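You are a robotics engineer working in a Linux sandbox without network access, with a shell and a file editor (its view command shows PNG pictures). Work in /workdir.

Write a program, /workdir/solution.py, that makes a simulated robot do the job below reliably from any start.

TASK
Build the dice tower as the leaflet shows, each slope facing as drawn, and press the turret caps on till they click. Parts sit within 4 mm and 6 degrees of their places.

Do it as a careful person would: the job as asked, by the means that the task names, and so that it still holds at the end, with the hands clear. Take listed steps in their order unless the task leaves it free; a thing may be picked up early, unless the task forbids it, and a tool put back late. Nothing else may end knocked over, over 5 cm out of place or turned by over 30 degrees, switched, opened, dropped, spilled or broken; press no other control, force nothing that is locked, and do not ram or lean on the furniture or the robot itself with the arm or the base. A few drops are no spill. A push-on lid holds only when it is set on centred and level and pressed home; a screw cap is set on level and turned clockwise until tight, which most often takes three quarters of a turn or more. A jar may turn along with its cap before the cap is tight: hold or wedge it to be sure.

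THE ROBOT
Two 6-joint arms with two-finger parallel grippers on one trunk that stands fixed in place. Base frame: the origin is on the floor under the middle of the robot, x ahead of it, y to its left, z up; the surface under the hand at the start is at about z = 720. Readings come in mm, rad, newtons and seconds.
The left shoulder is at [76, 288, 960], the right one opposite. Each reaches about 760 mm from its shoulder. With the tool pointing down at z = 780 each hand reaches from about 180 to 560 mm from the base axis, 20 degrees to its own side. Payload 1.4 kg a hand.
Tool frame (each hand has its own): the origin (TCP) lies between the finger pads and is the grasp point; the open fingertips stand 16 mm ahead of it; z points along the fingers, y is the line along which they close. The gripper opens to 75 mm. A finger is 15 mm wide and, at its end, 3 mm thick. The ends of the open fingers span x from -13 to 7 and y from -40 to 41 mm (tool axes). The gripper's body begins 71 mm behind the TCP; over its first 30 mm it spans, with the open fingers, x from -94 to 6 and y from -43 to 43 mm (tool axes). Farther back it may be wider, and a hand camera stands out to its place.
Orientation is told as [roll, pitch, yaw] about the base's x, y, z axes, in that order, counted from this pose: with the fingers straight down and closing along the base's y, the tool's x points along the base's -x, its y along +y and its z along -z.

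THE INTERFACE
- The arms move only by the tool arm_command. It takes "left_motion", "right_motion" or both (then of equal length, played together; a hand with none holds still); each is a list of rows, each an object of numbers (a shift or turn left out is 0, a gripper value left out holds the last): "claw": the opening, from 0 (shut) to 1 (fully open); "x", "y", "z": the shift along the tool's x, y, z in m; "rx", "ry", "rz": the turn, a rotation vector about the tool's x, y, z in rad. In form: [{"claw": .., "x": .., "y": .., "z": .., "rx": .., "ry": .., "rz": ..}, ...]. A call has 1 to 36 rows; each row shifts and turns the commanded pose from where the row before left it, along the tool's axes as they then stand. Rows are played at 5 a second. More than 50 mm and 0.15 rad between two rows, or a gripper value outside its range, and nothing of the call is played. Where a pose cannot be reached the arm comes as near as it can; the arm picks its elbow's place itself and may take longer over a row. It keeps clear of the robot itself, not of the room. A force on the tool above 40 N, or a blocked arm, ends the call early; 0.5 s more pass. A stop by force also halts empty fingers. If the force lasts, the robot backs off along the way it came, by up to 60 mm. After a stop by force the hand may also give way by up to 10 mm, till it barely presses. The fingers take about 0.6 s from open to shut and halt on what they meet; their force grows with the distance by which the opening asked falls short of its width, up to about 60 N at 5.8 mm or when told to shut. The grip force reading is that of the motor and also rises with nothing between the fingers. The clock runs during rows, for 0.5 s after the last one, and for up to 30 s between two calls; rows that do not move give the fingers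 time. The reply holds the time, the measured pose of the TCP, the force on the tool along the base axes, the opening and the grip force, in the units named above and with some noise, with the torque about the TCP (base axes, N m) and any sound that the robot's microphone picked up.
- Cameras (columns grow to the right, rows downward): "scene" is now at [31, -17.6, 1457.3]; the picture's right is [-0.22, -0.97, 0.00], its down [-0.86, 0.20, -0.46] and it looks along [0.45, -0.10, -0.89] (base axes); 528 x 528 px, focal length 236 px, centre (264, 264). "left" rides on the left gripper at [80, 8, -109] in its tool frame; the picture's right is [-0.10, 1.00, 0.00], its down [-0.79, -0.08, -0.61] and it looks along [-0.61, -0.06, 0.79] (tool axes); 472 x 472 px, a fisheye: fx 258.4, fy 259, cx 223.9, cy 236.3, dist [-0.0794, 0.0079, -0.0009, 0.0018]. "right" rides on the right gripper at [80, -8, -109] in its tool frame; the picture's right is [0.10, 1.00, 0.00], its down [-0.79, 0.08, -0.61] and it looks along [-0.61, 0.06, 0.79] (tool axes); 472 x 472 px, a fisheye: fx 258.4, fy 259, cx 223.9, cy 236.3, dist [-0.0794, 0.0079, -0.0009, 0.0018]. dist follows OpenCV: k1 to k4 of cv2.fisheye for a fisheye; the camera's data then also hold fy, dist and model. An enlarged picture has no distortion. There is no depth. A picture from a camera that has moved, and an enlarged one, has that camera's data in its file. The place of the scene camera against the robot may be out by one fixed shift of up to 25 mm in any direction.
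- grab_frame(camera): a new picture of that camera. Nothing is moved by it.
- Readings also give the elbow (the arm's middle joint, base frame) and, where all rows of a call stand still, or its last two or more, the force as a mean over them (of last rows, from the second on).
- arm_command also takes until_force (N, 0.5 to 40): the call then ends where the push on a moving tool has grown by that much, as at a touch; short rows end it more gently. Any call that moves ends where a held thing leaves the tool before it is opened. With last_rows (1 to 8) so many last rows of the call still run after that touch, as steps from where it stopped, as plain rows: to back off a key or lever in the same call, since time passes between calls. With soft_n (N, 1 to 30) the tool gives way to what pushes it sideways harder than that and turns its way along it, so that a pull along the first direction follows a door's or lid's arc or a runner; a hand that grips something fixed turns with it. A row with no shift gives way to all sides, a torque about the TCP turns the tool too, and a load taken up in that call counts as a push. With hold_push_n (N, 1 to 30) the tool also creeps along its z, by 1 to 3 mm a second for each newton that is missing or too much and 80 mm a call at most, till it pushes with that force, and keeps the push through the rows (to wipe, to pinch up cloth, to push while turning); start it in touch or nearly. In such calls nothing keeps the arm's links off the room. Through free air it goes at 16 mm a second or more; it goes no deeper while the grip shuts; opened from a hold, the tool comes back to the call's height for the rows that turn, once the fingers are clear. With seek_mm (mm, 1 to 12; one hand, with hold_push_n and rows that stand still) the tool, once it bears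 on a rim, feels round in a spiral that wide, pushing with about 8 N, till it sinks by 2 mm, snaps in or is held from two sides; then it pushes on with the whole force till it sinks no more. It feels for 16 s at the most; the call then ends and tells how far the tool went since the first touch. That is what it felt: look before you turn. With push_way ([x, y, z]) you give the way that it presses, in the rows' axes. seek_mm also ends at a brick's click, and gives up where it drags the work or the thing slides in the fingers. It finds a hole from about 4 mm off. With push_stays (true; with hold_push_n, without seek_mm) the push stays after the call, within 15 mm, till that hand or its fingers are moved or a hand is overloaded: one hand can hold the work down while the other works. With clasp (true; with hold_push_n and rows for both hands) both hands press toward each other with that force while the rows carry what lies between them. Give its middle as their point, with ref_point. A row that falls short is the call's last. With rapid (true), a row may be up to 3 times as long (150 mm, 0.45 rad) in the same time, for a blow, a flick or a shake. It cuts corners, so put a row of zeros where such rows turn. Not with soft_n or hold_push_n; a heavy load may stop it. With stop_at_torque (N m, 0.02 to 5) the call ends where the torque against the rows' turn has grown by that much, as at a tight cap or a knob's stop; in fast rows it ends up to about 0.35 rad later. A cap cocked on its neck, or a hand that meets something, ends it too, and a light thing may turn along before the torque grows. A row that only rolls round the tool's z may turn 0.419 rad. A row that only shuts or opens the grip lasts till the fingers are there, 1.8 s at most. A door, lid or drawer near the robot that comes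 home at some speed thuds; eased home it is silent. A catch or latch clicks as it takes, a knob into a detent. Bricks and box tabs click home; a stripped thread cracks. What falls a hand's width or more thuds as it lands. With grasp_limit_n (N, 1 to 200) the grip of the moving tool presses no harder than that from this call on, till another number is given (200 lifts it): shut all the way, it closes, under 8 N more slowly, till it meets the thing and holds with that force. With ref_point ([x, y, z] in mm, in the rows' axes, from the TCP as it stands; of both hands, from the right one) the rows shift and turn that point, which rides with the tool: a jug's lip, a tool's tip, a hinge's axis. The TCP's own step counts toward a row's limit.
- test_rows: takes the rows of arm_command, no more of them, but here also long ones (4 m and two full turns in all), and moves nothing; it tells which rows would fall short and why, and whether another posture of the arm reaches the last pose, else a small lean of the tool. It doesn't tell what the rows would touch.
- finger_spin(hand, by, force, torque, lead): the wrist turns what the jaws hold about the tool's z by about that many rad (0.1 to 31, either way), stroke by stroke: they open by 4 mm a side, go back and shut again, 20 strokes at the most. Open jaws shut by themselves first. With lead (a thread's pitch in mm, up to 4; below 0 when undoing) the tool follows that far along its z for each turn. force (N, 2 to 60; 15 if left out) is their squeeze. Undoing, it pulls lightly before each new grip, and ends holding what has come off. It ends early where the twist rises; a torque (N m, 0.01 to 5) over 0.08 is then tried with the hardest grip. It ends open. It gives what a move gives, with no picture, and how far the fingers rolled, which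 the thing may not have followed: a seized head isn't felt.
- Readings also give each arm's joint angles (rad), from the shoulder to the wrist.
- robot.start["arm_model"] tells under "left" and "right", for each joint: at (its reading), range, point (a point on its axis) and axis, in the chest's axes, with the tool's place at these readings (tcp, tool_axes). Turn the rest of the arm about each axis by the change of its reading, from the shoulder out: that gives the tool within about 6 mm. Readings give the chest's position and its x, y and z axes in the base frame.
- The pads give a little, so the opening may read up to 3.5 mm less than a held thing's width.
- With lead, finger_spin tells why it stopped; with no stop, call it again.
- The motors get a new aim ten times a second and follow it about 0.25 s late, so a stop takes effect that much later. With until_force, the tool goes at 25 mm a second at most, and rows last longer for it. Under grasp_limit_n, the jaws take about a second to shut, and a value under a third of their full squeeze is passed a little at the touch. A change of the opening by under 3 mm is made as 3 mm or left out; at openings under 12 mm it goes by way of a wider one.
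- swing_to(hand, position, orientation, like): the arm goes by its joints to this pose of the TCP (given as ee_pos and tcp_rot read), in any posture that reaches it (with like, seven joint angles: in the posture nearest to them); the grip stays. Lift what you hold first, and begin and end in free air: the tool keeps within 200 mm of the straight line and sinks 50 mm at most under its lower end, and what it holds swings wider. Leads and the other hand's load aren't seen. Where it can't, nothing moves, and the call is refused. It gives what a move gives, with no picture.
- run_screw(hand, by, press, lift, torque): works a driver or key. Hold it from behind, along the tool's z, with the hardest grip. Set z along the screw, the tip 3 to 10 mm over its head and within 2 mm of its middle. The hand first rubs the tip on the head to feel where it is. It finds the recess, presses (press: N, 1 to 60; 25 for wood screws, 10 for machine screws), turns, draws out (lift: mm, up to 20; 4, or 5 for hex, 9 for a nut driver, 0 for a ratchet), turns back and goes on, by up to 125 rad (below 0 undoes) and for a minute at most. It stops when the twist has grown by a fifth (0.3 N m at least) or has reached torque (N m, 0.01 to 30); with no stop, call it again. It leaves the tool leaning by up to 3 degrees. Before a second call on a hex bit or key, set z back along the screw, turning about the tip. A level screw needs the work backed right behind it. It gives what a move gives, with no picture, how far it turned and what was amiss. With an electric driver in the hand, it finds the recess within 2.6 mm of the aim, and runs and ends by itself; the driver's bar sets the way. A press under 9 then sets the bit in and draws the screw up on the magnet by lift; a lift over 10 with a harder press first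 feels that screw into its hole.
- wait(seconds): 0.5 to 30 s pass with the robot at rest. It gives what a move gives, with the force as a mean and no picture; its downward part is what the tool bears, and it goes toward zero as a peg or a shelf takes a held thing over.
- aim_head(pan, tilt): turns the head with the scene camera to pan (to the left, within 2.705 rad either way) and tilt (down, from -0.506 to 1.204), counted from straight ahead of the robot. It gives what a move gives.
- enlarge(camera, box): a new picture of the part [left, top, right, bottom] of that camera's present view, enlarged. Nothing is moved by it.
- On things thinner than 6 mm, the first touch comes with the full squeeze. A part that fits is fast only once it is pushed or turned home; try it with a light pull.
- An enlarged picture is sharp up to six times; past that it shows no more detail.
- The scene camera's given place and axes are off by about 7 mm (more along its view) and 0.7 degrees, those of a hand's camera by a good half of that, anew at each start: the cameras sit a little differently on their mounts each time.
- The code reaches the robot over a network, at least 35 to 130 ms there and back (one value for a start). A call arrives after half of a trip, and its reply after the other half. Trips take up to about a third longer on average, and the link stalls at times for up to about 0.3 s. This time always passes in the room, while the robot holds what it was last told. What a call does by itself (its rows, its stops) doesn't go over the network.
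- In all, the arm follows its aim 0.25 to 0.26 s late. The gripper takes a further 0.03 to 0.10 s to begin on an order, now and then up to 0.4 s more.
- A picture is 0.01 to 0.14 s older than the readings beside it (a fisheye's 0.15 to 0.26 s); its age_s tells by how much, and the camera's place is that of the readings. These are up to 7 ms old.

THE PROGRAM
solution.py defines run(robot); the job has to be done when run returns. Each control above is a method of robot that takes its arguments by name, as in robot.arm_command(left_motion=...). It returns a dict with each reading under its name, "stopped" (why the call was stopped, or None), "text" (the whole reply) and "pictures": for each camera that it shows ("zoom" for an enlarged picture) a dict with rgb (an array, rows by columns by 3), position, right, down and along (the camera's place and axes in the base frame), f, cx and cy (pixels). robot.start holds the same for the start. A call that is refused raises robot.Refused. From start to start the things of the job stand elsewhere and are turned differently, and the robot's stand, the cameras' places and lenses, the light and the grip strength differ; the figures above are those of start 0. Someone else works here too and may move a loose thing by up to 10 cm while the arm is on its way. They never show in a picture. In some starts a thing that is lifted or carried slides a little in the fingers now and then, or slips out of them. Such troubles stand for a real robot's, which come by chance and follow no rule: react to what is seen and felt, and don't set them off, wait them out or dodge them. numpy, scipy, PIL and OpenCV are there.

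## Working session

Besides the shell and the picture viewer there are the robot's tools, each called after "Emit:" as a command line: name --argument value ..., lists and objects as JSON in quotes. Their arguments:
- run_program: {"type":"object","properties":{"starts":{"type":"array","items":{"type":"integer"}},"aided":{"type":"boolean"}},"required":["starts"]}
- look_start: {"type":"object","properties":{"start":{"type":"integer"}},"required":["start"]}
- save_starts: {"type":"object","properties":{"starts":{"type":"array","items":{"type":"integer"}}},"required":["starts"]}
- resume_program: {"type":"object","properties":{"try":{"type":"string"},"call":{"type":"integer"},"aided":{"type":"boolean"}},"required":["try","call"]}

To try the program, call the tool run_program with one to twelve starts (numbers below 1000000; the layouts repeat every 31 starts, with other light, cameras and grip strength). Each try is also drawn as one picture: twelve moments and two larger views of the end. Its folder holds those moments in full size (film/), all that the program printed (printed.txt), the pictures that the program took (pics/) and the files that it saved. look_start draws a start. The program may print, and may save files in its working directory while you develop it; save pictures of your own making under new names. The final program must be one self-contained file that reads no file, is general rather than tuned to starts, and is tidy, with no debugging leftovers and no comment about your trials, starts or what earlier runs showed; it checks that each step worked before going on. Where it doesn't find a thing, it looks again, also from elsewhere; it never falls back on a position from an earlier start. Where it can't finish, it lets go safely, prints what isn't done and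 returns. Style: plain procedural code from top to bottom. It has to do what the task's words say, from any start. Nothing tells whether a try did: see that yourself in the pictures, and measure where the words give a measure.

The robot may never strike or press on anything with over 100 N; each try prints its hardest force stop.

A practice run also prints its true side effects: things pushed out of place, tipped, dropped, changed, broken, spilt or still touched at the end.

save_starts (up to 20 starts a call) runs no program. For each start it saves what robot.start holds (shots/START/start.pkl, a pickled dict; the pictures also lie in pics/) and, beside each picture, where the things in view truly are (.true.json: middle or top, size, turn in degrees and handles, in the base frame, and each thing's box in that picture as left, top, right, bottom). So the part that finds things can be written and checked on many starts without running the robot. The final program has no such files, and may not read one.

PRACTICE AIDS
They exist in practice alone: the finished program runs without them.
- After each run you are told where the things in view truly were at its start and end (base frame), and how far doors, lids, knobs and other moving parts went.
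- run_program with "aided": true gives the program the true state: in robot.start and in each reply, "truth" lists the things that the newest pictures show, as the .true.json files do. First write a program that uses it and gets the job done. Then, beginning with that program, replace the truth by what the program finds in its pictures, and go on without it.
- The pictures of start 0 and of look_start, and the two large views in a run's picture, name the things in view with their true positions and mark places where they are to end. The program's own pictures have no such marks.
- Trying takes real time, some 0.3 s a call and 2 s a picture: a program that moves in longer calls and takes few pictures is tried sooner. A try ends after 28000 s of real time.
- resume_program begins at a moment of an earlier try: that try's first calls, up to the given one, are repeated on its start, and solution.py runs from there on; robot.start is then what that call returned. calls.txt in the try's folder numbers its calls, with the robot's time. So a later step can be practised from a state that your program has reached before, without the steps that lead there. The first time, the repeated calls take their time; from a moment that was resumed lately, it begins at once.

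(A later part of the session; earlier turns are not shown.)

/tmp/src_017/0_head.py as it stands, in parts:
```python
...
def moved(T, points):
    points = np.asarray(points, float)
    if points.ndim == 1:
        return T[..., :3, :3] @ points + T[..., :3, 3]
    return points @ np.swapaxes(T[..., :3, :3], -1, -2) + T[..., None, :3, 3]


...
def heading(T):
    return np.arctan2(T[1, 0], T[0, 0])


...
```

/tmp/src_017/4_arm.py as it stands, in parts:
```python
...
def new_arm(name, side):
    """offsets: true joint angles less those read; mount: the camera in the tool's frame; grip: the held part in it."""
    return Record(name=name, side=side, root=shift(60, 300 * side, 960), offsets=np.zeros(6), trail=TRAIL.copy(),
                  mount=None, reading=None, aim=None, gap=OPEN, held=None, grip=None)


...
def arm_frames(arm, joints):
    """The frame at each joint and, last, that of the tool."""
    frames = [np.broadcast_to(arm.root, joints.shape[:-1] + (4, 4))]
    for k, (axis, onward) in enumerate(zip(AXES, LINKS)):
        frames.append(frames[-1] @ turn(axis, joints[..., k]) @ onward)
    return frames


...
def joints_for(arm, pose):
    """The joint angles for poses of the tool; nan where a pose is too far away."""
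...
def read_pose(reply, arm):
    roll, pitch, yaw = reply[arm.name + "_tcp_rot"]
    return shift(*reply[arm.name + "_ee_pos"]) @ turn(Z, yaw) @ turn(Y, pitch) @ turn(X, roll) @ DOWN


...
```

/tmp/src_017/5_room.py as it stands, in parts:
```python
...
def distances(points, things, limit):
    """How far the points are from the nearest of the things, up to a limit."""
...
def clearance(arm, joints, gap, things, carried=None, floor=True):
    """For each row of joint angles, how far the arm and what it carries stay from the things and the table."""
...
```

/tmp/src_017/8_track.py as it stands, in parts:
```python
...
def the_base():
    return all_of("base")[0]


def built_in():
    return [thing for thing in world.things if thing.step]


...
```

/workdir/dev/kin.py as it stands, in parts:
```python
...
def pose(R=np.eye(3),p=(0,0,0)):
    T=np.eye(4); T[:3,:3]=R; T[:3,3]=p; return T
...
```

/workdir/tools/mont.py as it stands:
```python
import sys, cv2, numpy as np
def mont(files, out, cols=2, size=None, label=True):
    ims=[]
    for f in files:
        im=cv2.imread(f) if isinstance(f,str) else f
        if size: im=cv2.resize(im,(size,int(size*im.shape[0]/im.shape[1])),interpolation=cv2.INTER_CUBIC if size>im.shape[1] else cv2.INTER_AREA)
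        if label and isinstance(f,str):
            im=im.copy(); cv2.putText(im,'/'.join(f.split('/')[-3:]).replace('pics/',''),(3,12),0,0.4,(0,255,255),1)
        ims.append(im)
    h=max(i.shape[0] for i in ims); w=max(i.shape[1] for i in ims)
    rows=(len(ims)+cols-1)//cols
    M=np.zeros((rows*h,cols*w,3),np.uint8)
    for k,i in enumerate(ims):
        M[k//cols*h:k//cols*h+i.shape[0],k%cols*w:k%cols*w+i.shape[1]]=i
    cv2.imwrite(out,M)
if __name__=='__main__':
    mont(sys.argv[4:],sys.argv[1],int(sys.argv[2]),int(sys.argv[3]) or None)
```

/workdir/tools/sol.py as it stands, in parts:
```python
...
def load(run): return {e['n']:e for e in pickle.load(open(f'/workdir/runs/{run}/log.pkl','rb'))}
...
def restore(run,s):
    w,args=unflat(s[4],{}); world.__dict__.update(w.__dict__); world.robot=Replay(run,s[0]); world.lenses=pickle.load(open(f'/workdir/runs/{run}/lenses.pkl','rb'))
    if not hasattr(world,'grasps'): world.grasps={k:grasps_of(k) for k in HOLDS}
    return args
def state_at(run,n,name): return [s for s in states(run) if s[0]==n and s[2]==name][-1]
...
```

```bash
cd /workdir && tools/show 017_start19 358 566 190
```

```text
 358 655.0 = look_at_work 87/1051 90/696 89/275 85/588 89/158 83/414 d [2.0 0.5 -0.1][0.1 -0.6 0.1] in base [175.0 -0.2 7.0 0.5 -0.1 -89.8] vs truth [-3.3 -2.9 0.0]
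 358 655.0 = note_if_seated True 83/407
 358 655.0 do_step 11
 358 655.0 = plan_hop left grasp[0 52 22 12] T[509 144 758 20] place[385 -88 879 -13] T[394 -37 908 20] q[-0.35 0.88 1.46 0.50 -0.19 -0.56][-0.81 0.69 1.18 0.98 -0.19 -0.56]
 359 663.4 take left crown@[524 94 728 13 0] grasp[0 52 22 12] T[509 144 758 20] 
 360 665.0 = set_fingers 32.0 -> 32.2
 362 669.2 = look_at_part True q 0.74 [-2.8 1.7 -2.9][0.4 0.1 -0.3] tilt 0.4 vs truth [-5.0 -2.1 -2.9]
 363 671.0 = line_up 1.26 in 1
 365 673.2 = look_at_part True q 0.76 [0.2 0.6 -0.2][-0.0 0.1 0.1] tilt 0.4 vs truth [-4.8 -1.5 -3.2]
 366 675.1 = line_up 0.58 in 1
 368 676.7 = look_at_part True q 0.78 [-0.4 -0.7 0.1][-0.0 -0.0 -0.1] tilt 0.4 vs truth [-5.1 -2.2 -3.1]
 369 678.5 = line_up 1.11 in 1
 370 680.1 = set_fingers 0.0 -> 11.2
 372 682.7 = find_in_fingers True q 0.83 grip [8.0 -51.4 34.0 0.1 -161.7 0.1] vs truth [-3.9 -2.6 -3.1]
 372 682.7 build_in left place[385 -88 879 -13] T[394 -37 908 20] 
 374 688.1 = find_in_fingers True q 0.84 grip [8.1 -51.3 33.3 0.2 -161.3 0.5] vs truth [-3.6 -0.1 0.1]
 374 688.1 post_watch left step11 
 375 695.3 hover_at left step11 21 0.75 
 378 695.3 = look_at_work 84/1079 84/611 92/1323 92/855 90/1623 92/71 84/2046 d [-0.1 0.2 0.3][0.2 -0.1 0.0] in base [2.2 -1.5 212.3 -0.2 -2.1 0.2] vs truth [-3.8 0.0 0.4]
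 381 702.2 = line_up 0.40 in 2
 384 702.2 = look_at_work 83/927 86/431 87/1068 94/762 90/1417 95/92 88/2092 d [-0.0 0.1 0.1][-0.0 -0.0 0.1] in base [1.0 0.1 182.7 -0.6 -0.0 -0.2] vs truth [-4.7 -0.7 0.0]
 386 707.1 = line_up 0.83 in 2
 387 709.1 lower_to left step11 0 
 388 711.3 = lower_to True h 1.4
 389 712.9 = push_on [0.0 0.0 -6.0] z 910.9 F[0.0 -0.4 2.5] h -0.7
 389 712.9 let_go left 65 
 391 716.0 = set_fingers 20.7 -> 21.0
 392 718.4 check_seat left crown@[383 -87 878 -13 0] step11 
 395 718.4 = look_at_work 81/1049 80/430 90/904 90/904 89/1227 96/125 83/2234 d [0.4 0.0 0.6][-0.1 0.3 0.1] in base [-0.7 0.4 158.0 -0.0 0.1 -0.2] vs truth [-4.8 -1.0 0.2]
 395 718.4 = note_if_seated True 84/2242
 395 718.4 do_step 12
 395 718.4 = plan_hop right grasp[-2 0 10 22] T[474 180 746 50] place[293 -246 720 -132] T[300 -247 737 40] q[0.75 1.31 0.84 0.29 -0.58 -0.58][0.06 1.10 1.55 1.18 -0.17 0.21]
 396 730.6 take right cap@[474 197 739 88 90] grasp[-2 0 10 22] T[474 180 746 50] 
 397 732.2 = set_fingers 42.0 -> 42.0
 399 739.9 = look_at_part True q 0.76 [2.1 2.0 4.1][0.7 -0.0 -0.0] tilt 90.7 vs truth [-2.2 -0.4 3.9]
 400 741.7 = line_up 1.40 in 1
 402 744.3 = look_at_part True q 0.62 [0.4 -0.2 -0.4][0.8 -0.0 -0.0] tilt 91.5 vs truth [-1.8 -0.6 3.3]
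 407 752.4 = line_up 1.24 in 5
 408 754.0 = set_fingers 0.0 -> 19.9
 410 756.5 = find_in_fingers True q 0.46 grip [-4.4 -0.0 15.6 -0.0 140.5 0.0] vs truth [-0.4 -1.8 4.3]
 410 756.5 set_down right place[293 -246 720 -132] T[300 -247 737 40] 
 413 768.8 = find_in_fingers True q 0.47 grip [-4.1 -0.1 15.4 -0.3 141.5 0.9] vs truth [-9.3 -1.8 2.9]
 415 773.1 = line_up 0.47 in 1
 416 775.2 let_go right 55 
 418 778.4 = set_fingers 29.8 -> 30.1
 420 780.5 = look_at_part True q 0.77 [-0.3 0.8 -1.1][0.4 -0.5 -0.0] tilt 0.3 vs truth [-9.5 -1.8 3.2]
 420 780.5 do_step 12
 420 780.5 = plan_hop right grasp[-1 0 13 22] T[295 -247 741 15] place[438 -54 888 -13] T[435 -55 909 15] q[0.22 0.38 2.48 0.30 -0.26 -1.65][0.58 0.65 1.24 1.01 0.07 0.27]
 420 780.5 take right cap@[294 -245 720 107 0] grasp[-1 0 13 22] T[295 -247 741 15] 
 421 784.9 = set_fingers 42.0 -> 42.3
 423 793.1 = look_at_part True q 0.81 [2.4 0.8 -0.3][-0.9 0.5 0.0] tilt 1.0 vs truth [-7.0 -0.8 -0.1]
 423 793.1 = line_up 0.97 in 0
 425 795.9 = look_at_part True q 0.71 [-0.3 -1.8 0.5][-0.3 -0.8 0.0] tilt 1.2 vs truth [-7.5 -2.5 0.4]
 426 797.7 = line_up 0.52 in 1
 427 799.2 = set_fingers 0.0 -> 20.6
 429 801.8 = find_in_fingers True q 0.71 grip [2.3 0.0 21.3 0.1 -164.8 0.5] vs truth [-7.7 -2.2 -0.8]
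 429 801.8 build_in right place[438 -54 888 -13] T[435 -55 909 15] 
 431 811.1 = find_in_fingers True q 0.75 grip [2.3 -0.1 21.4 -0.1 -164.3 -0.7] vs truth [-3.5 -2.6 0.6]
 431 811.1 post_watch right step12 
 432 819.8 hover_at right step12 11 0.55 
 435 819.8 = look_at_work 85/840 96/812 86/541 90/505 88/300 97/297 78/1946 86/194 d [0.4 0.3 -0.3][1.0 -0.7 -0.0] in base [44.7 46.7 220.5 -0.0 0.1 29.7] vs truth [-3.2 -2.8 0.0]
 436 823.6 = line_up 0.62 in 0
 439 823.6 = look_at_work 85/748 97/707 89/451 90/520 89/257 93/196 78/1702 87/195 d [0.0 0.0 0.0][0.3 -0.1 0.0] in base [44.8 45.6 180.7 0.3 -0.2 30.0] vs truth [-3.0 -3.7 0.4]
 440 826.7 = line_up 0.59 in 1
 441 828.6 lower_to right step12 4 
 441 828.6 = lower_to True h 3.5
 442 830.2 = push_on [0.0 0.0 -6.0] z 910.8 F[-0.8 -0.3 2.9] h 0.8
 443 831.8 = push_on [0.0 0.0 -11.0] z 909.4 F[0.6 1.2 7.9] h -0.6
 444 833.3 = push_on [0.0 0.0 -16.0] z 908.4 F[-1.1 0.2 11.7] h -1.7
 445 834.9 !! {'heard': 'snap', 23: 'heard: snap'}
 445 834.9 = push_on [0.0 0.0 -21.0] z 906.4 F[0.2 0.7 18.7] h -3.7
 446 836.5 = push_on [0.0 0.0 -26.0] z 903.8 F[-0.4 -0.2 23.3] h -6.3
 447 838.0 = push_on [0.0 0.0 -31.0] z 898.8 F[-1.1 0.0 27.5] h -11.3
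 447 838.0 let_go right 65 
 449 842.0 = set_fingers 30.1 -> 29.7
 450 844.4 check_seat right cap@[433 -55 877 18 3] step12 
 453 844.4 = look_at_work 84/894 96/696 86/648 88/498 90/308 95/288 79/1966 50/212 d [9.1 2.1 4.1][0.7 1.3 -0.0] in base [48.0 47.1 160.6 -0.1 3.9 30.8] vs truth [0.7 -1.1 -7.6]
 453 844.4 = note_if_seated True 88/300
 453 844.4 do_step 13
 453 844.4 = plan_hop right grasp[-2 0 10 22] T[317 248 746 50] place[347 -264 720 73] T[342 -260 737 40] q[1.22 1.11 1.29 -0.04 0.43 0.39][0.66 0.72 2.53 -0.19 0.69 -1.70]
 454 857.9 take right cap@[330 258 739 37 90] grasp[-2 0 10 22] T[317 248 746 50] 
 455 859.3 = set_fingers 42.0 -> 41.6
 457 865.1 = look_at_part True q 0.74 [-0.2 -0.2 4.7][0.3 -0.3 0.7] tilt 90.4 vs truth [-119.4 -63.7 15.5]
 457 865.1 = line_up 1.81 in 0
 459 867.7 = look_at_part True q 0.58 [0.1 -0.7 0.0][-0.2 0.3 -0.4] tilt 90.0 vs truth [-119.4 -64.3 15.7]
 459 867.7 = line_up 0.54 in 0
 460 869.5 = set_fingers 0.0 -> 20.3
 462 872.0 = find_in_fingers True q 0.52 grip [-5.9 -0.1 17.1 -0.2 139.3 0.4] vs truth [-117.1 -60.6 69.9]
 462 872.0 set_down right place[347 -264 720 73] T[342 -260 737 40] 
 464 893.1 !! {'the right forearm leant on something, up to 23 N': '', 'heard': 'pop', 18: 'the right forearm leant on something, up to 23 N', 22: 'heard: pop'}
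 465 893.1 = find_in_fingers True q 0.71 grip [-5.4 -0.0 16.5 0.1 140.3 -0.2] vs truth [-94.9 -218.1 -103.9]
 466 895.8 !! {'the right forearm leant on something, up to 35 N': '', 'hardest press of base, trunk or arm so far': '35 N', 18: 'the right forearm leant on something, up to 35 N', 22: 'hard
 467 897.4 !! {'hardest press of base, trunk or arm so far': '35 N'}
 467 897.4 = line_up 0.73 in 1
 468 899.5 !! {'hardest press of base, trunk or arm so far': '35 N'}
 468 899.5 let_go right 55 
 469 901.1 !! {'hardest press of base, trunk or arm so far': '35 N'}
 470 903.1 !! {'hardest press of base, trunk or arm so far': '35 N'}
 470 903.1 = set_fingers 29.4 -> 29.0
 471 905.2 !! {'hardest press of base, trunk or arm so far': '35 N'}
 472 905.2 = look_at_part True q 0.77 [-2.0 0.5 -1.7][0.1 -0.2 0.0] tilt 0.3 vs truth [-145.6 -250.8 -158.9]
 472 905.2 do_step 13
 472 905.2 = plan_hop right grasp[-0 0 11 22] T[344 -264 739 0] place[351 -35 888 -13] T[350 -35 907 0] q[0.14 0.61 2.09 0.44 0.00 -0.09][0.85 0.48 1.51 1.14 -0.00 -1.55]
 472 905.2 take right cap@[344 -264 720 -77 0] grasp[-0 0 11 22] T[344 -264 739 0] 
 473 909.2 !! {'hardest press of base, trunk or arm so far': '35 N'}
 473 909.2 = set_fingers 42.0 -> 42.0
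 474 919.0 !! {'hardest press of base, trunk or arm so far': '35 N'}
 475 919.0 = look_at_part True q 0.85 [-1.1 -0.7 0.6][0.2 0.2 0.0] tilt 0.3 vs truth [-146.7 -251.6 -160.1]
 475 919.0 = line_up 1.33 in 0
 476 921.8 !! {'hardest press of base, trunk or arm so far': '35 N'}
 477 921.8 = look_at_part True q 0.69 [-0.4 0.2 -0.4][-0.7 1.3 0.0] tilt 1.6 vs truth [-146.7 -251.2 -160.6]
 478 923.6 !! {'hardest press of base, trunk or arm so far': '35 N'}
 479 925.2 !! {'hardest press of base, trunk or arm so far': '35 N'}
 479 925.2 = line_up 1.13 in 2
 480 926.9 !! {'hardest press of base, trunk or arm so far': '35 N'}
 480 926.9 = set_fingers 0.0 -> 20.3
 481 929.5 !! {'hardest press of base, trunk or arm so far': '35 N'}
 482 929.5 = find_in_fingers True q 0.75 grip [-1.2 -0.1 20.2 126.7 -126.7 -2.3] vs truth [-144.6 -250.6 -104.8]
 482 929.5 build_in right place[351 -35 888 -13] T[350 -35 907 0] 
 483 937.7 !! {'hardest press of base, trunk or arm so far': '35 N'}
 484 937.7 = find_in_fingers True q 0.73 grip [-1.2 -0.1 20.1 126.7 -126.7 -2.1] vs truth [-142.2 -20.1 60.3]
 484 937.7 post_watch right step13 
 485 944.3 !! {'hardest press of base, trunk or arm so far': '35 N'}
 485 944.3 hover_at right step13 11 0.55 
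 488 944.3 RAISE look_at_work Trouble('the tower is not where it was') 
 488 944.3 back_off left 
 489 947.8 !! {'hardest press of base, trunk or arm so far': '35 N'}
 489 947.8 = set_fingers 29.0 -> 29.0
 489 947.8 back_off right 
 490 947.8 = find_in_fingers True q 0.77 grip [-1.2 -0.1 20.2 126.6 -126.6 -2.2] vs truth [-142.1 -20.2 60.2]
 490 947.8 survey 
 491 953.3 !! {'hardest press of base, trunk or arm so far': '35 N'}
 492 961.2 !! {'hardest press of base, trunk or arm so far': '35 N'}
 493 963.5 !! {'hardest press of base, trunk or arm so far': '35 N'}
 499 963.5 find_tower 
 499 963.5 = search_table wall@[527 -393 728 -6 0] window@[521 -448 728 -6 0] wall@[515 -503 728 -6 0] gate@[508 -557 728 -6 0] chute@[368 145 728 -85 0] chute@[346 363 718 -111 1] ramp@[375
 499 963.5 do_step 13
 499 963.5 = plan_hop right grasp[0 -2 12 20] T[270 -566 998 8] place[350 -265 720 106] T[349 -266 740 2] q[-0.90 0.29 1.40 1.30 0.01 -0.00][0.13 0.60 2.10 0.41 -0.01 -0.14]
 499 963.5 set_down right place[350 -265 720 106] T[349 -266 740 2] 
 500 980.3 !! {'hardest press of base, trunk or arm so far': '35 N'}
 501 980.3 = find_in_fingers True q 0.71 grip [-1.9 -0.0 20.3 126.5 -126.5 -2.0] vs truth [-138.8 -252.8 -106.5]
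 502 982.6 !! {'hardest press of base, trunk or arm so far': '35 N'}
 502 982.6 = line_up 1.07 in 0
 503 984.8 !! {'hardest press of base, trunk or arm so far': '35 N'}
 503 984.8 let_go right 55 
 504 986.4 !! {'hardest press of base, trunk or arm so far': '35 N'}
 505 987.9 !! {'hardest press of base, trunk or arm so far': '35 N'}
 505 987.9 = set_fingers 29.8 -> 30.1
 506 990.1 !! {'hardest press of base, trunk or arm so far': '35 N'}
 507 990.1 = look_at_part True q 0.82 [-0.2 0.2 0.9][-0.0 -0.0 0.0] tilt 0.1 vs truth [-140.4 -252.7 -160.4]
 507 990.1 do_step 13
 507 990.1 = plan_hop right grasp[-1 0 13 22] T[349 -263 741 15] place[420 5 889 -22] T[418 3 909 15] q[0.13 0.49 2.28 0.35 0.26 1.49][0.70 0.74 1.08 1.06 0.01 0.04]
 507 990.1 take right cap@[350 -266 720 -138 0] grasp[-1 0 13 22] T[349 -263 741 15] 
 508 994.2 !! {'hardest press of base, trunk or arm so far': '35 N'}
 508 994.2 = set_fingers 42.0 -> 42.3
 509 999.7 !! {'hardest press of base, trunk or arm so far': '35 N'}
 510 999.7 = look_at_part True q 0.81 [0.3 0.3 0.2][0.6 1.1 0.0] tilt 1.2 vs truth [-139.8 -252.6 -160.5]
 510 999.7 = line_up 2.01 in 0
 511 1001.7 !! {'hardest press of base, trunk or arm so far': '35 N'}
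 512 1001.7 = look_at_part True q 0.78 [0.1 -0.5 -0.3][-0.0 -0.2 -0.0] tilt 1.1 vs truth [-139.8 -253.1 -160.8]
 513 1003.4 !! {'hardest press of base, trunk or arm so far': '35 N'}
 513 1003.4 = line_up 0.60 in 1
 514 1005.8 !! {'hardest press of base, trunk or arm so far': '35 N'}
 515 1005.8 = look_at_part True q 0.71 [-0.2 1.1 0.0][-0.1 -0.7 -0.0] tilt 0.5 vs truth [-140.2 -252.0 -160.8]
 516 1007.6 !! {'hardest press of base, trunk or arm so far': '35 N'}
 516 1007.6 = line_up 1.09 in 1
 517 1009.4 !! {'hardest press of base, trunk or arm so far': '35 N'}
 517 1009.4 = set_fingers 0.0 -> 19.9
 518 1012.0 !! {'hardest press of base, trunk or arm so far': '35 N'}
 519 1012.0 = find_in_fingers True q 0.75 grip [2.3 -0.0 21.5 82.9 -143.5 -11.5] vs truth [-137.3 -251.9 -105.5]
 519 1012.0 build_in right place[420 5 889 -22] T[418 3 909 15] 
 520 1020.2 !! {'hardest press of base, trunk or arm so far': '35 N'}
 521 1020.2 = find_in_fingers True q 0.79 grip [2.3 0.0 21.5 82.8 -143.3 -11.3] vs truth [-69.8 19.7 63.5]
 521 1020.2 post_watch right step13 
 522 1026.6 !! {'hardest press of base, trunk or arm so far': '35 N'}
 522 1026.6 hover_at right step13 11 0.55 
 525 1026.6 = look_at_work 91/1007 98/963 98/1212 93/543 95/893 98/90 80/1780 16/190 90/167 d [0.7 0.7 -0.7][0.4 -0.2 -0.0] in base [-45.4 47.5 222.4 -0.4 0.7 0.1] vs truth [-69.2 20.3 62.9]
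 526 1030.7 !! {'hardest press of base, trunk or arm so far': '35 N'}
 526 1030.7 = line_up 1.15 in 0
 529 1030.7 = look_at_work 91/932 97/897 98/1146 96/368 96/804 96/91 76/1448 25/170 92/160 d [-0.2 -0.1 0.1][-0.4 0.4 0.0] in base [-44.9 44.3 181.5 -0.6 0.2 0.1] vs truth [-70.6 17.4 22.4]
 530 1033.6 !! {'hardest press of base, trunk or arm so far': '35 N'}
 531 1035.1 !! {'hardest press of base, trunk or arm so far': '35 N'}
 531 1035.1 = line_up 0.42 in 2
 532 1037.1 !! {'hardest press of base, trunk or arm so far': '35 N'}
 532 1037.1 lower_to right step13 4 
 532 1037.1 = lower_to True h 3.5
 533 1038.7 !! {'hardest press of base, trunk or arm so far': '35 N'}
 533 1038.7 = push_on [0.0 0.0 -6.0] z 911.7 F[-0.7 -0.6 5.8] h 0.1
 534 1040.5 !! {'hardest press of base, trunk or arm so far': '35 N'}
 534 1040.5 = push_on [0.0 0.0 -11.0] z 910.5 F[-0.5 0.6 8.3] h -1.1
 535 1042.0 !! {'heard': 'snap', 'hardest press of base, trunk or arm so far': '35 N'}
 535 1042.0 = push_on [0.0 0.0 -16.0] z 908.2 F[1.2 1.1 15.7] h -3.4
 536 1043.6 !! {'hardest press of base, trunk or arm so far': '35 N'}
 536 1043.6 = push_on [0.0 0.0 -21.0] z 907.3 F[1.4 0.5 20.0] h -4.3
 537 1045.2 !! {'hardest press of base, trunk or arm so far': '35 N'}
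 537 1045.2 = push_on [0.0 0.0 -26.0] z 904.9 F[-1.0 0.0 23.8] h -6.8
 538 1046.7 !! {'hardest press of base, trunk or arm so far': '35 N'}
 538 1046.7 = push_on [0.0 0.0 -31.0] z 899.8 F[0.2 0.2 27.7] h -11.9
 538 1046.7 let_go right 65 
 539 1048.7 !! {'hardest press of base, trunk or arm so far': '35 N'}
 540 1050.5 !! {'hardest press of base, trunk or arm so far': '35 N'}
 540 1050.5 = set_fingers 29.4 -> 30.1
 541 1053.0 !! {'hardest press of base, trunk or arm so far': '35 N'}
 541 1053.0 check_seat right cap@[415 3 878 -22 3] step13 
 544 1053.0 RAISE look_at_work Trouble('the cap has left its place') 
 544 1053.0 back_off left 
 545 1056.5 !! {'hardest press of base, trunk or arm so far': '35 N'}
 545 1056.5 = set_fingers 37.0 -> 37.1
 545 1056.5 back_off right 
 546 1058.1 !! {'hardest press of base, trunk or arm so far': '35 N'}
 546 1058.1 = set_fingers 38.1 -> 38.1
 546 1058.1 survey 
 547 1063.7 !! {'hardest press of base, trunk or arm so far': '35 N'}
 548 1070.2 !! {'hardest press of base, trunk or arm so far': '35 N'}
 554 1070.2 = search_table wall@[527 -393 728 -6 0] window@[521 -448 728 -6 0] wall@[515 -503 728 -6 0] gate@[508 -557 728 -6 0] chute@[368 145 728 -85 0] chute@[346 363 718 -111 1] ramp@[37
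 554 1070.2 do_step 12
 554 1070.2 look_closely cap@[490 -24 887 9 0] 
 555 1080.9 !! {'hardest press of base, trunk or arm so far': '35 N'}
 556 1080.9 RAISE do_step Replan() 
 556 1080.9 do_step 12
 556 1080.9 = plan_hop None cap@[489 -29 893 9 9]
 556 1080.9 RAISE do_step Trouble('no way to take the cap') 
 556 1080.9 back_off left 
 557 1084.6 !! {'hardest press of base, trunk or arm so far': '35 N'}
 557 1084.6 = set_fingers 45.1 -> 45.1
 557 1084.6 back_off right 
 558 1086.0 !! {'hardest press of base, trunk or arm so far': '35 N'}
 558 1086.0 = set_fingers 46.1 -> 45.8
 558 1086.0 survey 
 559 1092.8 !! {'hardest press of base, trunk or arm so far': '35 N'}
 565 1092.8 = search_table wall@[527 -393 728 -6 0] window@[521 -448 728 -6 0] wall@[515 -503 728 -6 0] gate@[508 -557 728 -6 0] chute@[368 145 728 -85 0] chute@[346 363 718 -111 1] ramp@[37
 565 1092.8 do_step 12
 565 1092.8 look_closely cap@[487 -21 893 9 12] 
 566 1103.2 !! {'hardest press of base, trunk or arm so far': '35 N'}
```

```bash
cd /workdir && ls runs/017_start19/film; grep -n "leant\|pop\|hardest" runs/01[4-7]*/trace.txt | grep -v "{'hardest press of base, trunk or arm so far': '[0-9]* N'}" | cut -c1-260 | head -30; cat /tmp/lu.py; sed -n 464,466p runs/017_start19/calls.txt | cut -c1-300
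```

```text
00_0s.png
01_52s.png
02_123s.png
03_178s.png
04_284s.png
05_446s.png
06_683s.png
07_919s.png
08_1157s.png
09_1361s.png
10_1686s.png
11_2044s.png
runs/016_start2/trace.txt:636: 970 1552.3    !! {'stopped': 'stopped in row 7 (left hand): the arm was blocked (forearm on something outside); the commanded pose is now the measured one', 'the left forearm leant on something, up to 46 N': '', 'hard
runs/016_start2/trace.txt:637: 971 1553.1    !! {'the left forearm leant on something, up to 15 N': '', 'hardest press of base, trunk or arm so far': '45 N', 'stops so far': 1, 17: 'the left forearm leant on something, up to 15 N', 22: 'stops so fa
runs/016_start2/trace.txt:640: 972 1554.7   !! {'the left forearm leant on something, up to 8 N': '', 'hardest press of base, trunk or arm so far': '45 N', 'stops so far': 1, 19: "left joints allow a turn about the tool's z of: [0.873, -1.047]", 2
runs/016_start2/trace.txt:646: 974 1562.6  !! {'the left forearm leant on something, up to 11 N': '', 'hardest press of base, trunk or arm so far': '45 N', 'stops so far': 1, 18: 'the left forearm leant on something, up to 11 N', 23: 'stops so fa
runs/016_start2/trace.txt:648: 975 1567.6  !! {'hardest press of base, trunk or arm so far': '45 N', 'stops so far': 1, 22: 'stops so far: 1'}
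runs/016_start2/trace.txt:654: 982 1574.4   !! {'hardest press of base, trunk or arm so far': '45 N', 'stops so far': 1, 22: 'stops so far: 1'}
runs/016_start2/trace.txt:658: 984 1582.7    !! {'hardest press of base, trunk or arm so far': '45 N', 'stops so far': 1, 22: 'stops so far: 1'}
runs/016_start2/trace.txt:661: 988 1586.5    !! {'hardest press of base, trunk or arm so far': '45 N', 'stops so far': 1, 22: 'stops so far: 1'}
runs/016_start2/trace.txt:662: 989 1588.0     !! {'hardest press of base, trunk or arm so far': '45 N', 'stops so far': 1, 22: 'stops so far: 1'}
runs/016_start2/trace.txt:665: 993 1591.6     !! {'hardest press of base, trunk or arm so far': '45 N', 'stops so far': 1, 22: 'stops so far: 1'}
runs/016_start2/trace.txt:666: 994 1593.1     !! {'hardest press of base, trunk or arm so far': '45 N', 'stops so far': 1, 22: 'stops so far: 1'}
runs/016_start2/trace.txt:667: 995 1594.7     !! {'hardest press of base, trunk or arm so far': '45 N', 'stops so far': 1, 22: 'stops so far: 1'}
runs/016_start2/trace.txt:669: 996 1596.7   !! {'hardest press of base, trunk or arm so far': '45 N', 'stops so far': 1, 22: 'stops so far: 1'}
runs/016_start2/trace.txt:671: 997 1598.4    !! {'hardest press of base, trunk or arm so far': '45 N', 'stops so far': 1, 22: 'stops so far: 1'}
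runs/016_start2/trace.txt:675:1001 1602.1     !! {'hardest press of base, trunk or arm so far': '45 N', 'stops so far': 1, 22: 'stops so far: 1'}
runs/016_start2/trace.txt:676:1002 1603.6     !! {'hardest press of base, trunk or arm so far': '45 N', 'stops so far': 1, 22: 'stops so far: 1'}
runs/016_start2/trace.txt:677:1003 1605.2     !! {'hardest press of base, trunk or arm so far': '45 N', 'stops so far': 1, 22: 'stops so far: 1'}
runs/016_start2/trace.txt:678:1004 1606.8     !! {'hardest press of base, trunk or arm so far': '45 N', 'stops so far': 1, 22: 'stops so far: 1'}
runs/016_start2/trace.txt:679:1005 1608.3     !! {'hardest press of base, trunk or arm so far': '45 N', 'stops so far': 1, 22: 'stops so far: 1'}
runs/016_start2/trace.txt:680:1006 1609.9     !! {'hardest press of base, trunk or arm so far': '45 N', 'stops so far': 1, 22: 'stops so far: 1'}
runs/016_start2/trace.txt:684:1010 1614.0   !! {'hardest press of base, trunk or arm so far': '45 N', 'stops so far': 1, 22: 'stops so far: 1'}
runs/016_start2/trace.txt:686:1011 1616.3    !! {'hardest press of base, trunk or arm so far': '45 N', 'stops so far': 1, 22: 'stops so far: 1'}
runs/016_start2/trace.txt:687:1012 1618.7    !! {'hardest press of base, trunk or arm so far': '45 N', 'stops so far': 1, 22: 'stops so far: 1'}
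runs/016_start2/trace.txt:688:1013 1621.1    !! {'hardest press of base, trunk or arm so far': '45 N', 'stops so far': 1, 22: 'stops so far: 1'}
runs/016_start2/trace.txt:689:1014 1622.4    !! {'hardest press of base, trunk or arm so far': '45 N', 'stops so far': 1, 17: 'right hand out of reach, approached as far as the arm can: row 4 (row 4: the arm would meet the other arm; short by 9.0 m
runs/016_start2/trace.txt:690:1015 1623.4    !! {'hardest press of base, trunk or arm so far': '45 N', 'stops so far': 1, 17: 'right hand out of reach, approached as far as the arm can: row 2 (row 2: the arm would meet the other arm; short by 7.0 m
runs/016_start2/trace.txt:691:1016 1624.9     !! {'hardest press of base, trunk or arm so far': '45 N', 'stops so far': 1, 19: "right joints allow a turn about the tool's z of: [1.396, -0.175]", 24: 'stops so far: 1'}
runs/016_start2/trace.txt:693:1017 1625.7     !! {'hardest press of base, trunk or arm so far': '45 N', 'stops so far': 1, 17: 'right hand out of reach, approached as far as the arm can: row 1 (row 1: the arm would meet the other arm; short by 15.0 
runs/016_start2/trace.txt:695:1018 1626.5     !! {'hardest press of base, trunk or arm so far': '45 N', 'stops so far': 1, 17: 'right hand out of reach, approached as far as the arm can: row 1 (row 1: the arm would meet the other arm; short by 18.0 
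runs/016_start2/trace.txt:697:1019 1628.0     !! {'hardest press of base, trunk or arm so far': '45 N', 'stops so far': 1, 24: 'stops so far: 1'}
import sys,pickle,numpy as np
sys.path.insert(0,'/workdir/tools')
from sol import *
run,a,b,side=sys.argv[1],int(sys.argv[2]),int(sys.argv[3]),sys.argv[4]
R=pickle.load(open('/workdir/runs/%s/readings.pkl'%run,'rb'))
arm=new_arm(side,1 if side=='left' else -1); k=0 if side=='left' else 1
last=None
np.set_printoptions(precision=1,suppress=True,linewidth=200)
for n,name,r,aims in R:
    if name=='truth' or not a<=n<=b: continue
    q=joints_for(arm,read_pose(r,arm))
    if last is not None: print(n,'dq',(q-last[0])*1e3,'daim',(aims[k]-last[1])*1e3,'aim-q',(aims[k]-q)*1e3,np.array(r[side+'_ee_pos']))
    last=q,aims[k]
464 893.1 s arm_command
465 893.2 s enlarge
466 895.8 s arm_command
```

View /workdir/runs/017_start19/film.png

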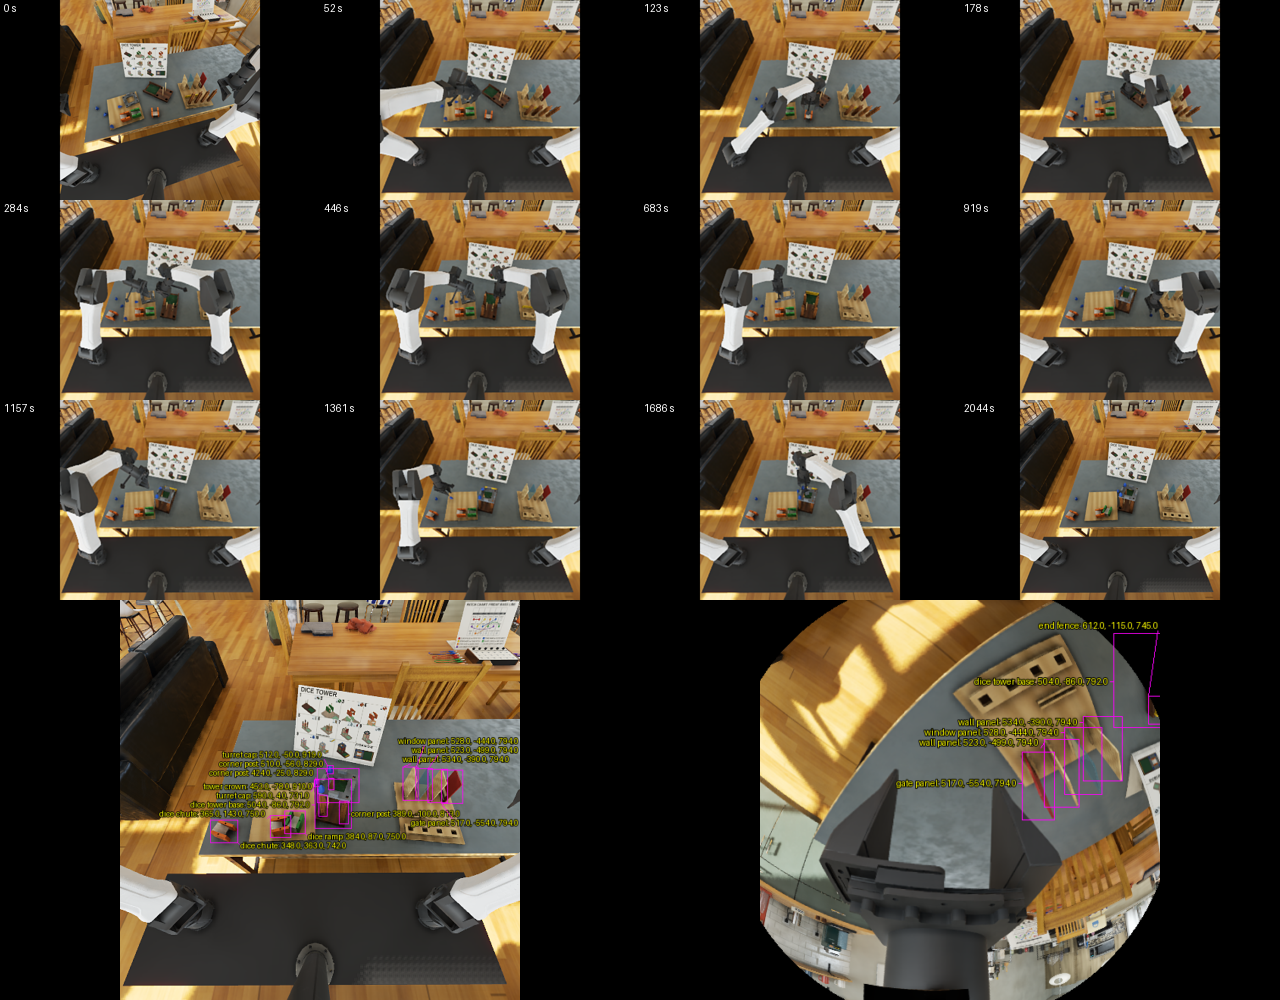

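```bash
cd /workdir/tools && cat > /tmp/a.py <<'E'
import sys; sys.path.insert(0,'/workdir/tools')
from sol import *
run='017_start19'
s=state_at(run,464,'find_in_fingers'); a=restore(run,s); arm=a[0]
print(the_base().pose[:3,3],np.degrees(heading(the_base().pose)))
R=pickle.load(open('/workdir/runs/%s/readings.pkl'%run,'rb'))
T=[the_base()]+built_in()
for n,name,r,aims in R:
    if name!='truth' and 461<=n<=471:
        q=joints_for(arm,read_pose(r,arm))+arm.offsets
        F=arm_frames(arm,q)
        print(n,q,[k for k in r if 'leant' in k],'clear',clearance(arm,q[None],22,T))
        for k in (2,3,4,6): print('   ',k,F[k][:3,3],distances(F[k][None,:3,3],T,300))
E
python3 /tmp/a.py; python3 - <<'E'
import pickle
s=pickle.load(open('/workdir/shots/0/start.pkl','rb'))
print(s.keys()); print(s['arm_model']['right'] if 'arm_model' in s else '')
E
```

```text
[384.86 -87.83 720.27] -12.6400715589992
461 [1.22 0.98 1.28 0.07 0.42 0.37] [] clear [33.]
    2 [ 142.7   -74.74 1105.99] [271.7]
    3 [220.79 137.97 995.16] [224.38]
    4 [239.17 188.05 943.87] [237.08]
    6 [318.58 250.3  804.55] [271.82]
463 [ 0.53  0.2   1.72 -0.04  0.98 -2.  ] [] clear [33.]
    2 [ 122.3  -263.09 1218.74] [300.]
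    3 [ 337.98 -135.28 1190.93] [287.54]
    4 [ 398.55  -99.39 1168.15] [252.59]
    6 [ 534.36 -204.97 1167.18] [293.59]
464 [ 0.64  0.41  2.56 -0.01  0.7  -1.7 ] ['the right forearm leant on something, up to 23 N'] clear [8.95]
    2 [ 160.7  -225.36 1202.07] [300.]
    3 [ 242.61 -164.65  971.36] [114.88]
    4 [ 253.65 -156.47  898.64] [66.38]
    6 [ 356.66 -255.45  802.82] [118.35]
466 [ 0.66  0.68  2.5  -0.13  0.69 -1.68] ['the right forearm leant on something, up to 35 N'] clear [9.12]
    2 [ 207.91 -186.18 1164.76] [296.97]
    3 [ 246.94 -156.15  917.38] [77.5]
    4 [ 251.82 -152.39  843.63] [72.01]
    6 [ 347.21 -255.08  743.9 ] [109.33]
467 [ 0.66  0.68  2.5  -0.09  0.69 -1.65] [] clear [8.91]
    2 [ 207.68 -186.08 1164.87] [297.14]
    3 [ 246.75 -155.94  917.5 ] [77.65]
    4 [ 249.38 -153.91  843.57] [74.82]
    6 [ 340.89 -259.47  743.2 ] [114.99]
468 [ 0.66  0.7   2.51 -0.13  0.7  -1.67] [] clear [5.48]
    2 [ 211.02 -183.6  1161.41] [292.23]
    3 [ 244.56 -157.75  912.75] [78.5]
    4 [ 248.13 -155.    838.89] [76.38]
    6 [ 342.08 -259.55  739.72] [114.82]
469 [ 0.66  0.7   2.51 -0.13  0.7  -1.67] [] clear [5.96]
    2 [ 210.47 -183.56 1161.76] [292.74]
    3 [ 244.81 -156.99  913.28] [78.19]
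    4 [ 248.2  -154.37  839.41] [76.1]
    6 [ 342.08 -258.97  740.23] [114.25]
470 [ 0.66  0.7   2.51 -0.12  0.7  -1.68] [] clear [6.52]
    2 [ 210.03 -184.21 1162.39] [293.61]
    3 [ 243.99 -158.    913.82] [79.43]
    4 [ 246.78 -155.85  839.91] [77.93]
    6 [ 340.01 -261.24  740.96] [116.92]
471 [ 0.66  0.43  2.53  0.13  0.7  -1.68] [] clear [20.54]
    2 [ 161.89 -221.11 1200.51] [300.]
    3 [ 245.09 -156.69  971.27] [111.24]
    4 [ 248.57 -153.99  897.4 ] [70.06]
    6 [ 343.05 -258.56  798.75] [125.75]
dict_keys(['stopped', 'text', 'time', 'left_ee_pos', 'left_tcp_rot', 'left_contact_force', 'left_wrist_torque', 'left_finger_gap', 'left_gripper_force', 'left_joint angles', 'left_elbow', 'right_ee_pos', 'right_tcp_rot', 'right_contact_force', 'right_wrist_torque', 'right_finger_gap', 'right_gripper_force', 'right_joint angles', 'right_elbow', 'chest position', 'chest axes', 'head pan, tilt', 'pictures', 'arm_model'])
{'at': [-0.82449, 0.39287, 0.0, 1.49069, 1.24913, 1.57673, -0.8128], 'range': [[-2.58309, 3.01942], [-1.53589, 2.05949], [0.0, 0.0], [0.03491, 3.05433], [-1.53589, 1.53589], [0.03491, 3.10669], [-2.05949, 2.05949]], 'point': [[60.0, -300.0, -40.9], [73.6, -314.7, 0.0], [73.6, -314.7, 0.0], [142.2, -388.9, 243.9], [313.0, -573.6, 225.6], [340.3, -603.1, 151.9], [313.5, -574.4, 116.3]], 'axis': [[0.0, 0.0, 1.0], [0.7342, 0.6789, 0.0], [0.0, 0.0, 0.0], [0.7342, 0.6789, 0.0], [0.7342, 0.6789, 0.0], [-0.6789, 0.7342, -0.0088], [0.0016, -0.0105, -0.9999]], 'slides': [False, False, False, False, False, False, False], 'tcp': [269.7, -575.3, -14.8], 'tool_axes': [[-0.9999, 0.0116, -0.0017], [0.0116, 0.9999, -0.0105], [0.0016, -0.0105, -0.9999]]}
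```

```bash
cd /workdir/tools && cat build.py; cat > /tmp/b.py <<'E'
import sys,re; sys.path.insert(0,'/workdir/tools')
from sol import *
for run in sorted(glob.glob('/workdir/runs/01[67]_*')):
    run=os.path.basename(run)
    try: R=pickle.load(open('/workdir/runs/%s/readings.pkl'%run,'rb'))
    except Exception as e: print(run,e); continue
    seen=[]
    for n,name,r,aims in R:
        if name=='truth': continue
        for k,v in r.items():
            if 'out of reach' in k and 'body' in str(v):
                side=k.split()[0]; arm=new_arm(side,1 if side=='left' else -1)
                q=joints_for(arm,read_pose(r,arm)); aim=aims[0 if side=='left' else 1]
                if any(np.abs(q-p).max()<0.05 for p in seen): continue
                seen.append(q); F=arm_frames(arm,q)
                print(run,n,side,re.findall(r'short by ([\d.]+)',v)[:1],q,'J4',F[3][:3,3].round(),'W',F[4][:3,3].round(),'T',F[6][:3,3].round(),'cam',moved(F[6],(92,0,-125)).round())
E
python3 /tmp/b.py
```

```text
import glob,sys
def source(): return ''.join(open(f).read() for f in sorted(glob.glob('/workdir/src/[0-9]*.py')))
if __name__=='__main__':
    s=source()
    if len(sys.argv)>1: s+='\n\nMODE=%r\n'%sys.argv[1:]+open('/workdir/tools/tail.py').read().replace('#EXTRA',''.join(open('/workdir/tools/%s.py'%a[6:]).read() for a in sys.argv if a.startswith('extra=')))
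    open('/workdir/solution.py','w').write(s); print(s.count('\n'),'lines')
016_start2 607 left ['4.0'] [-1.05  0.29  2.57 -0.47  0.04  0.5 ] J4 [170. 109. 995.] W [195.  65. 941.] T [251.  -3. 793.] cam [222. 146. 827.]
017_start12 72 right ['4.0'] [ 1.01  0.26  2.24  0.63 -0.04 -1.83] J4 [ 210.  -60. 1056.] W [211. -59. 982.] T [249. -66. 814.] cam [340. -97. 937.]
017_start12 88 left ['32.0'] [-1.03  0.79  1.59  0.71 -0.03 -1.37] J4 [ 275.  -60. 1010.] W [277. -63. 936.] T [244. -81. 768.] cam [ 151. -108.  889.]
017_start12 155 right ['12.0'] [ 1.06  0.35  2.21  0.55 -0.02 -0.8 ] J4 [ 205.  -43. 1035.] W [206. -41. 962.] T [219. -76. 794.] cam [ 245. -169.  915.]
017_start12 167 right ['3.0'] [ 1.07  0.23  2.25  0.61 -0.03 -1.15] J4 [ 194.  -57. 1062.] W [196. -53. 988.] T [222. -77. 819.] cam [ 278. -159.  939.]
017_start12 179 right ['12.0'] [ 1.05  0.16  2.32  0.6  -0.01 -1.69] J4 [ 189.  -75. 1063.] W [191. -72. 989.] T [235. -81. 823.] cam [ 317. -124.  948.]
017_start12 193 left ['26.0'] [-1.12  0.79  1.59  0.7  -0.04 -1.4 ] J4 [ 244.  -77. 1011.] W [246. -81. 937.] T [214. -98. 769.] cam [ 118. -120.  888.]
017_start12 206 right ['9.0'] [ 1.04  0.19  2.3   0.62 -0.01 -1.52] J4 [ 194.  -70. 1062.] W [195. -68. 988.] T [233. -86. 821.] cam [ 309. -141.  945.]
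017_start12 219 left ['4.0'] [-1.12  0.8   1.56  0.73 -0.04 -1.27] J4 [ 244.  -83. 1011.] W [246. -86. 937.] T [212. -97. 769.] cam [ 114. -108.  889.]
017_start12 234 left ['18.0'] [-1.12  0.72  1.74  0.64 -0.04 -1.94] J4 [ 231.  -57. 1008.] W [233. -60. 934.] T [212. -97. 768.] cam [ 142. -160.  891.]
017_start13 571 left ['6.0'] [-1.06  0.23  2.28 -0.13 -0.21 -0.3 ] J4 [ 195.   62. 1054.] W [ 220.   18. 1000.] T [279. -43. 851.] cam [163.  57. 876.]
017_start13 587 left ['5.0'] [-0.96  0.24  2.5  -0.28 -0.1  -0.06] J4 [ 193.  109. 1014.] W [220.  72. 956.] T [272.  24. 799.] cam [171. 135. 838.]
017_start13 591 left ['8.0'] [-0.92  0.13  2.6  -0.23 -0.24  0.01] J4 [ 186.  134. 1021.] W [212.  99. 962.] T [281.  74. 806.] cam [170. 173. 849.]
017_start13 845 left ['16.0'] [-0.89  0.25  2.52 -0.13 -0.1   0.04] J4 [ 204.  120. 1009.] W [226.  93. 944.] T [266.  73. 778.] cam [171. 176. 844.]
017_start13 863 right ['30.0'] [ 1.19  0.58  1.74  0.69  0.17 -1.36] J4 [ 204.   58. 1057.] W [207.  66. 984.] T [277.  50. 827.] cam [326.  -9. 962.]
017_start13 972 right ['4.0'] [1.04 0.55 1.85 0.71 0.34 1.6 ] J4 [ 246.   17. 1044.] W [247.  19. 970.] T [263.  17. 798.] cam [152.  82. 885.]
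017_start13 989 left ['9.0'] [-0.93  0.19  2.48 -0.11 -0.05 -0.01] J4 [ 200.  111. 1029.] W [225.  78. 967.] T [264.  39. 804.] cam [172. 152. 858.]
017_start13 1008 left ['6.0'] [-0.92  0.18  2.54 -0.06  0.05  0.15] J4 [ 194.  124. 1020.] W [214.  97. 954.] T [235.  66. 786.] cam [169. 188. 855.]
017_start13 1023 right ['6.0'] [1.16 0.58 1.71 0.77 0.58 1.8 ] J4 [ 215.   56. 1065.] W [217.  62. 992.] T [278.  62. 831.] cam [153. 134. 887.]
017_start13 1039 left ['2.0'] [-0.95  0.28  2.58 -0.52 -0.06 -0.1 ] J4 [188. 122. 996.] W [219.  79. 945.] T [275.   9. 798.] cam [173. 124. 818.]
017_start13 1043 left ['30.0'] [-1.    0.18  2.54 -0.4   0.04 -0.08] J4 [ 181.  113. 1020.] W [210.  68. 969.] T [251. -15. 824.] cam [166. 114. 842.]
017_start13 1071 left ['6.0'] [-1.05  0.1   2.55 -0.27 -0.08  0.05] J4 [ 167.  114. 1035.] W [193.  70. 982.] T [247.   6. 832.] cam [166. 136. 859.]
017_start14 736 left ['8.0'] [-0.92  0.45  2.66  0.05 -0.8   1.35] J4 [182. 138. 954.] W [181. 140. 880.] T [293. 240. 795.] cam [261. 236. 947.]
017_start14 753 left ['4.0'] [-0.9   0.46  2.65  0.14 -0.78  1.39] J4 [188. 140. 954.] W [183. 146. 881.] T [288. 251. 794.] cam [269. 237. 948.]
017_start16 523 left ['8.0'] [-1.1   0.67  2.23  0.26 -0.76  1.53] J4 [195.  32. 943.] W [194.  33. 869.] T [324. 102. 780.] cam [306.  93. 933.]
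017_start16 792 left ['7.0'] [-1.06  0.4   2.27  0.36 -0.98 -0.28] J4 [ 200.   48. 1011.] W [204.  41. 938.] T [304. 132. 832.] cam [155. 156. 870.]
```

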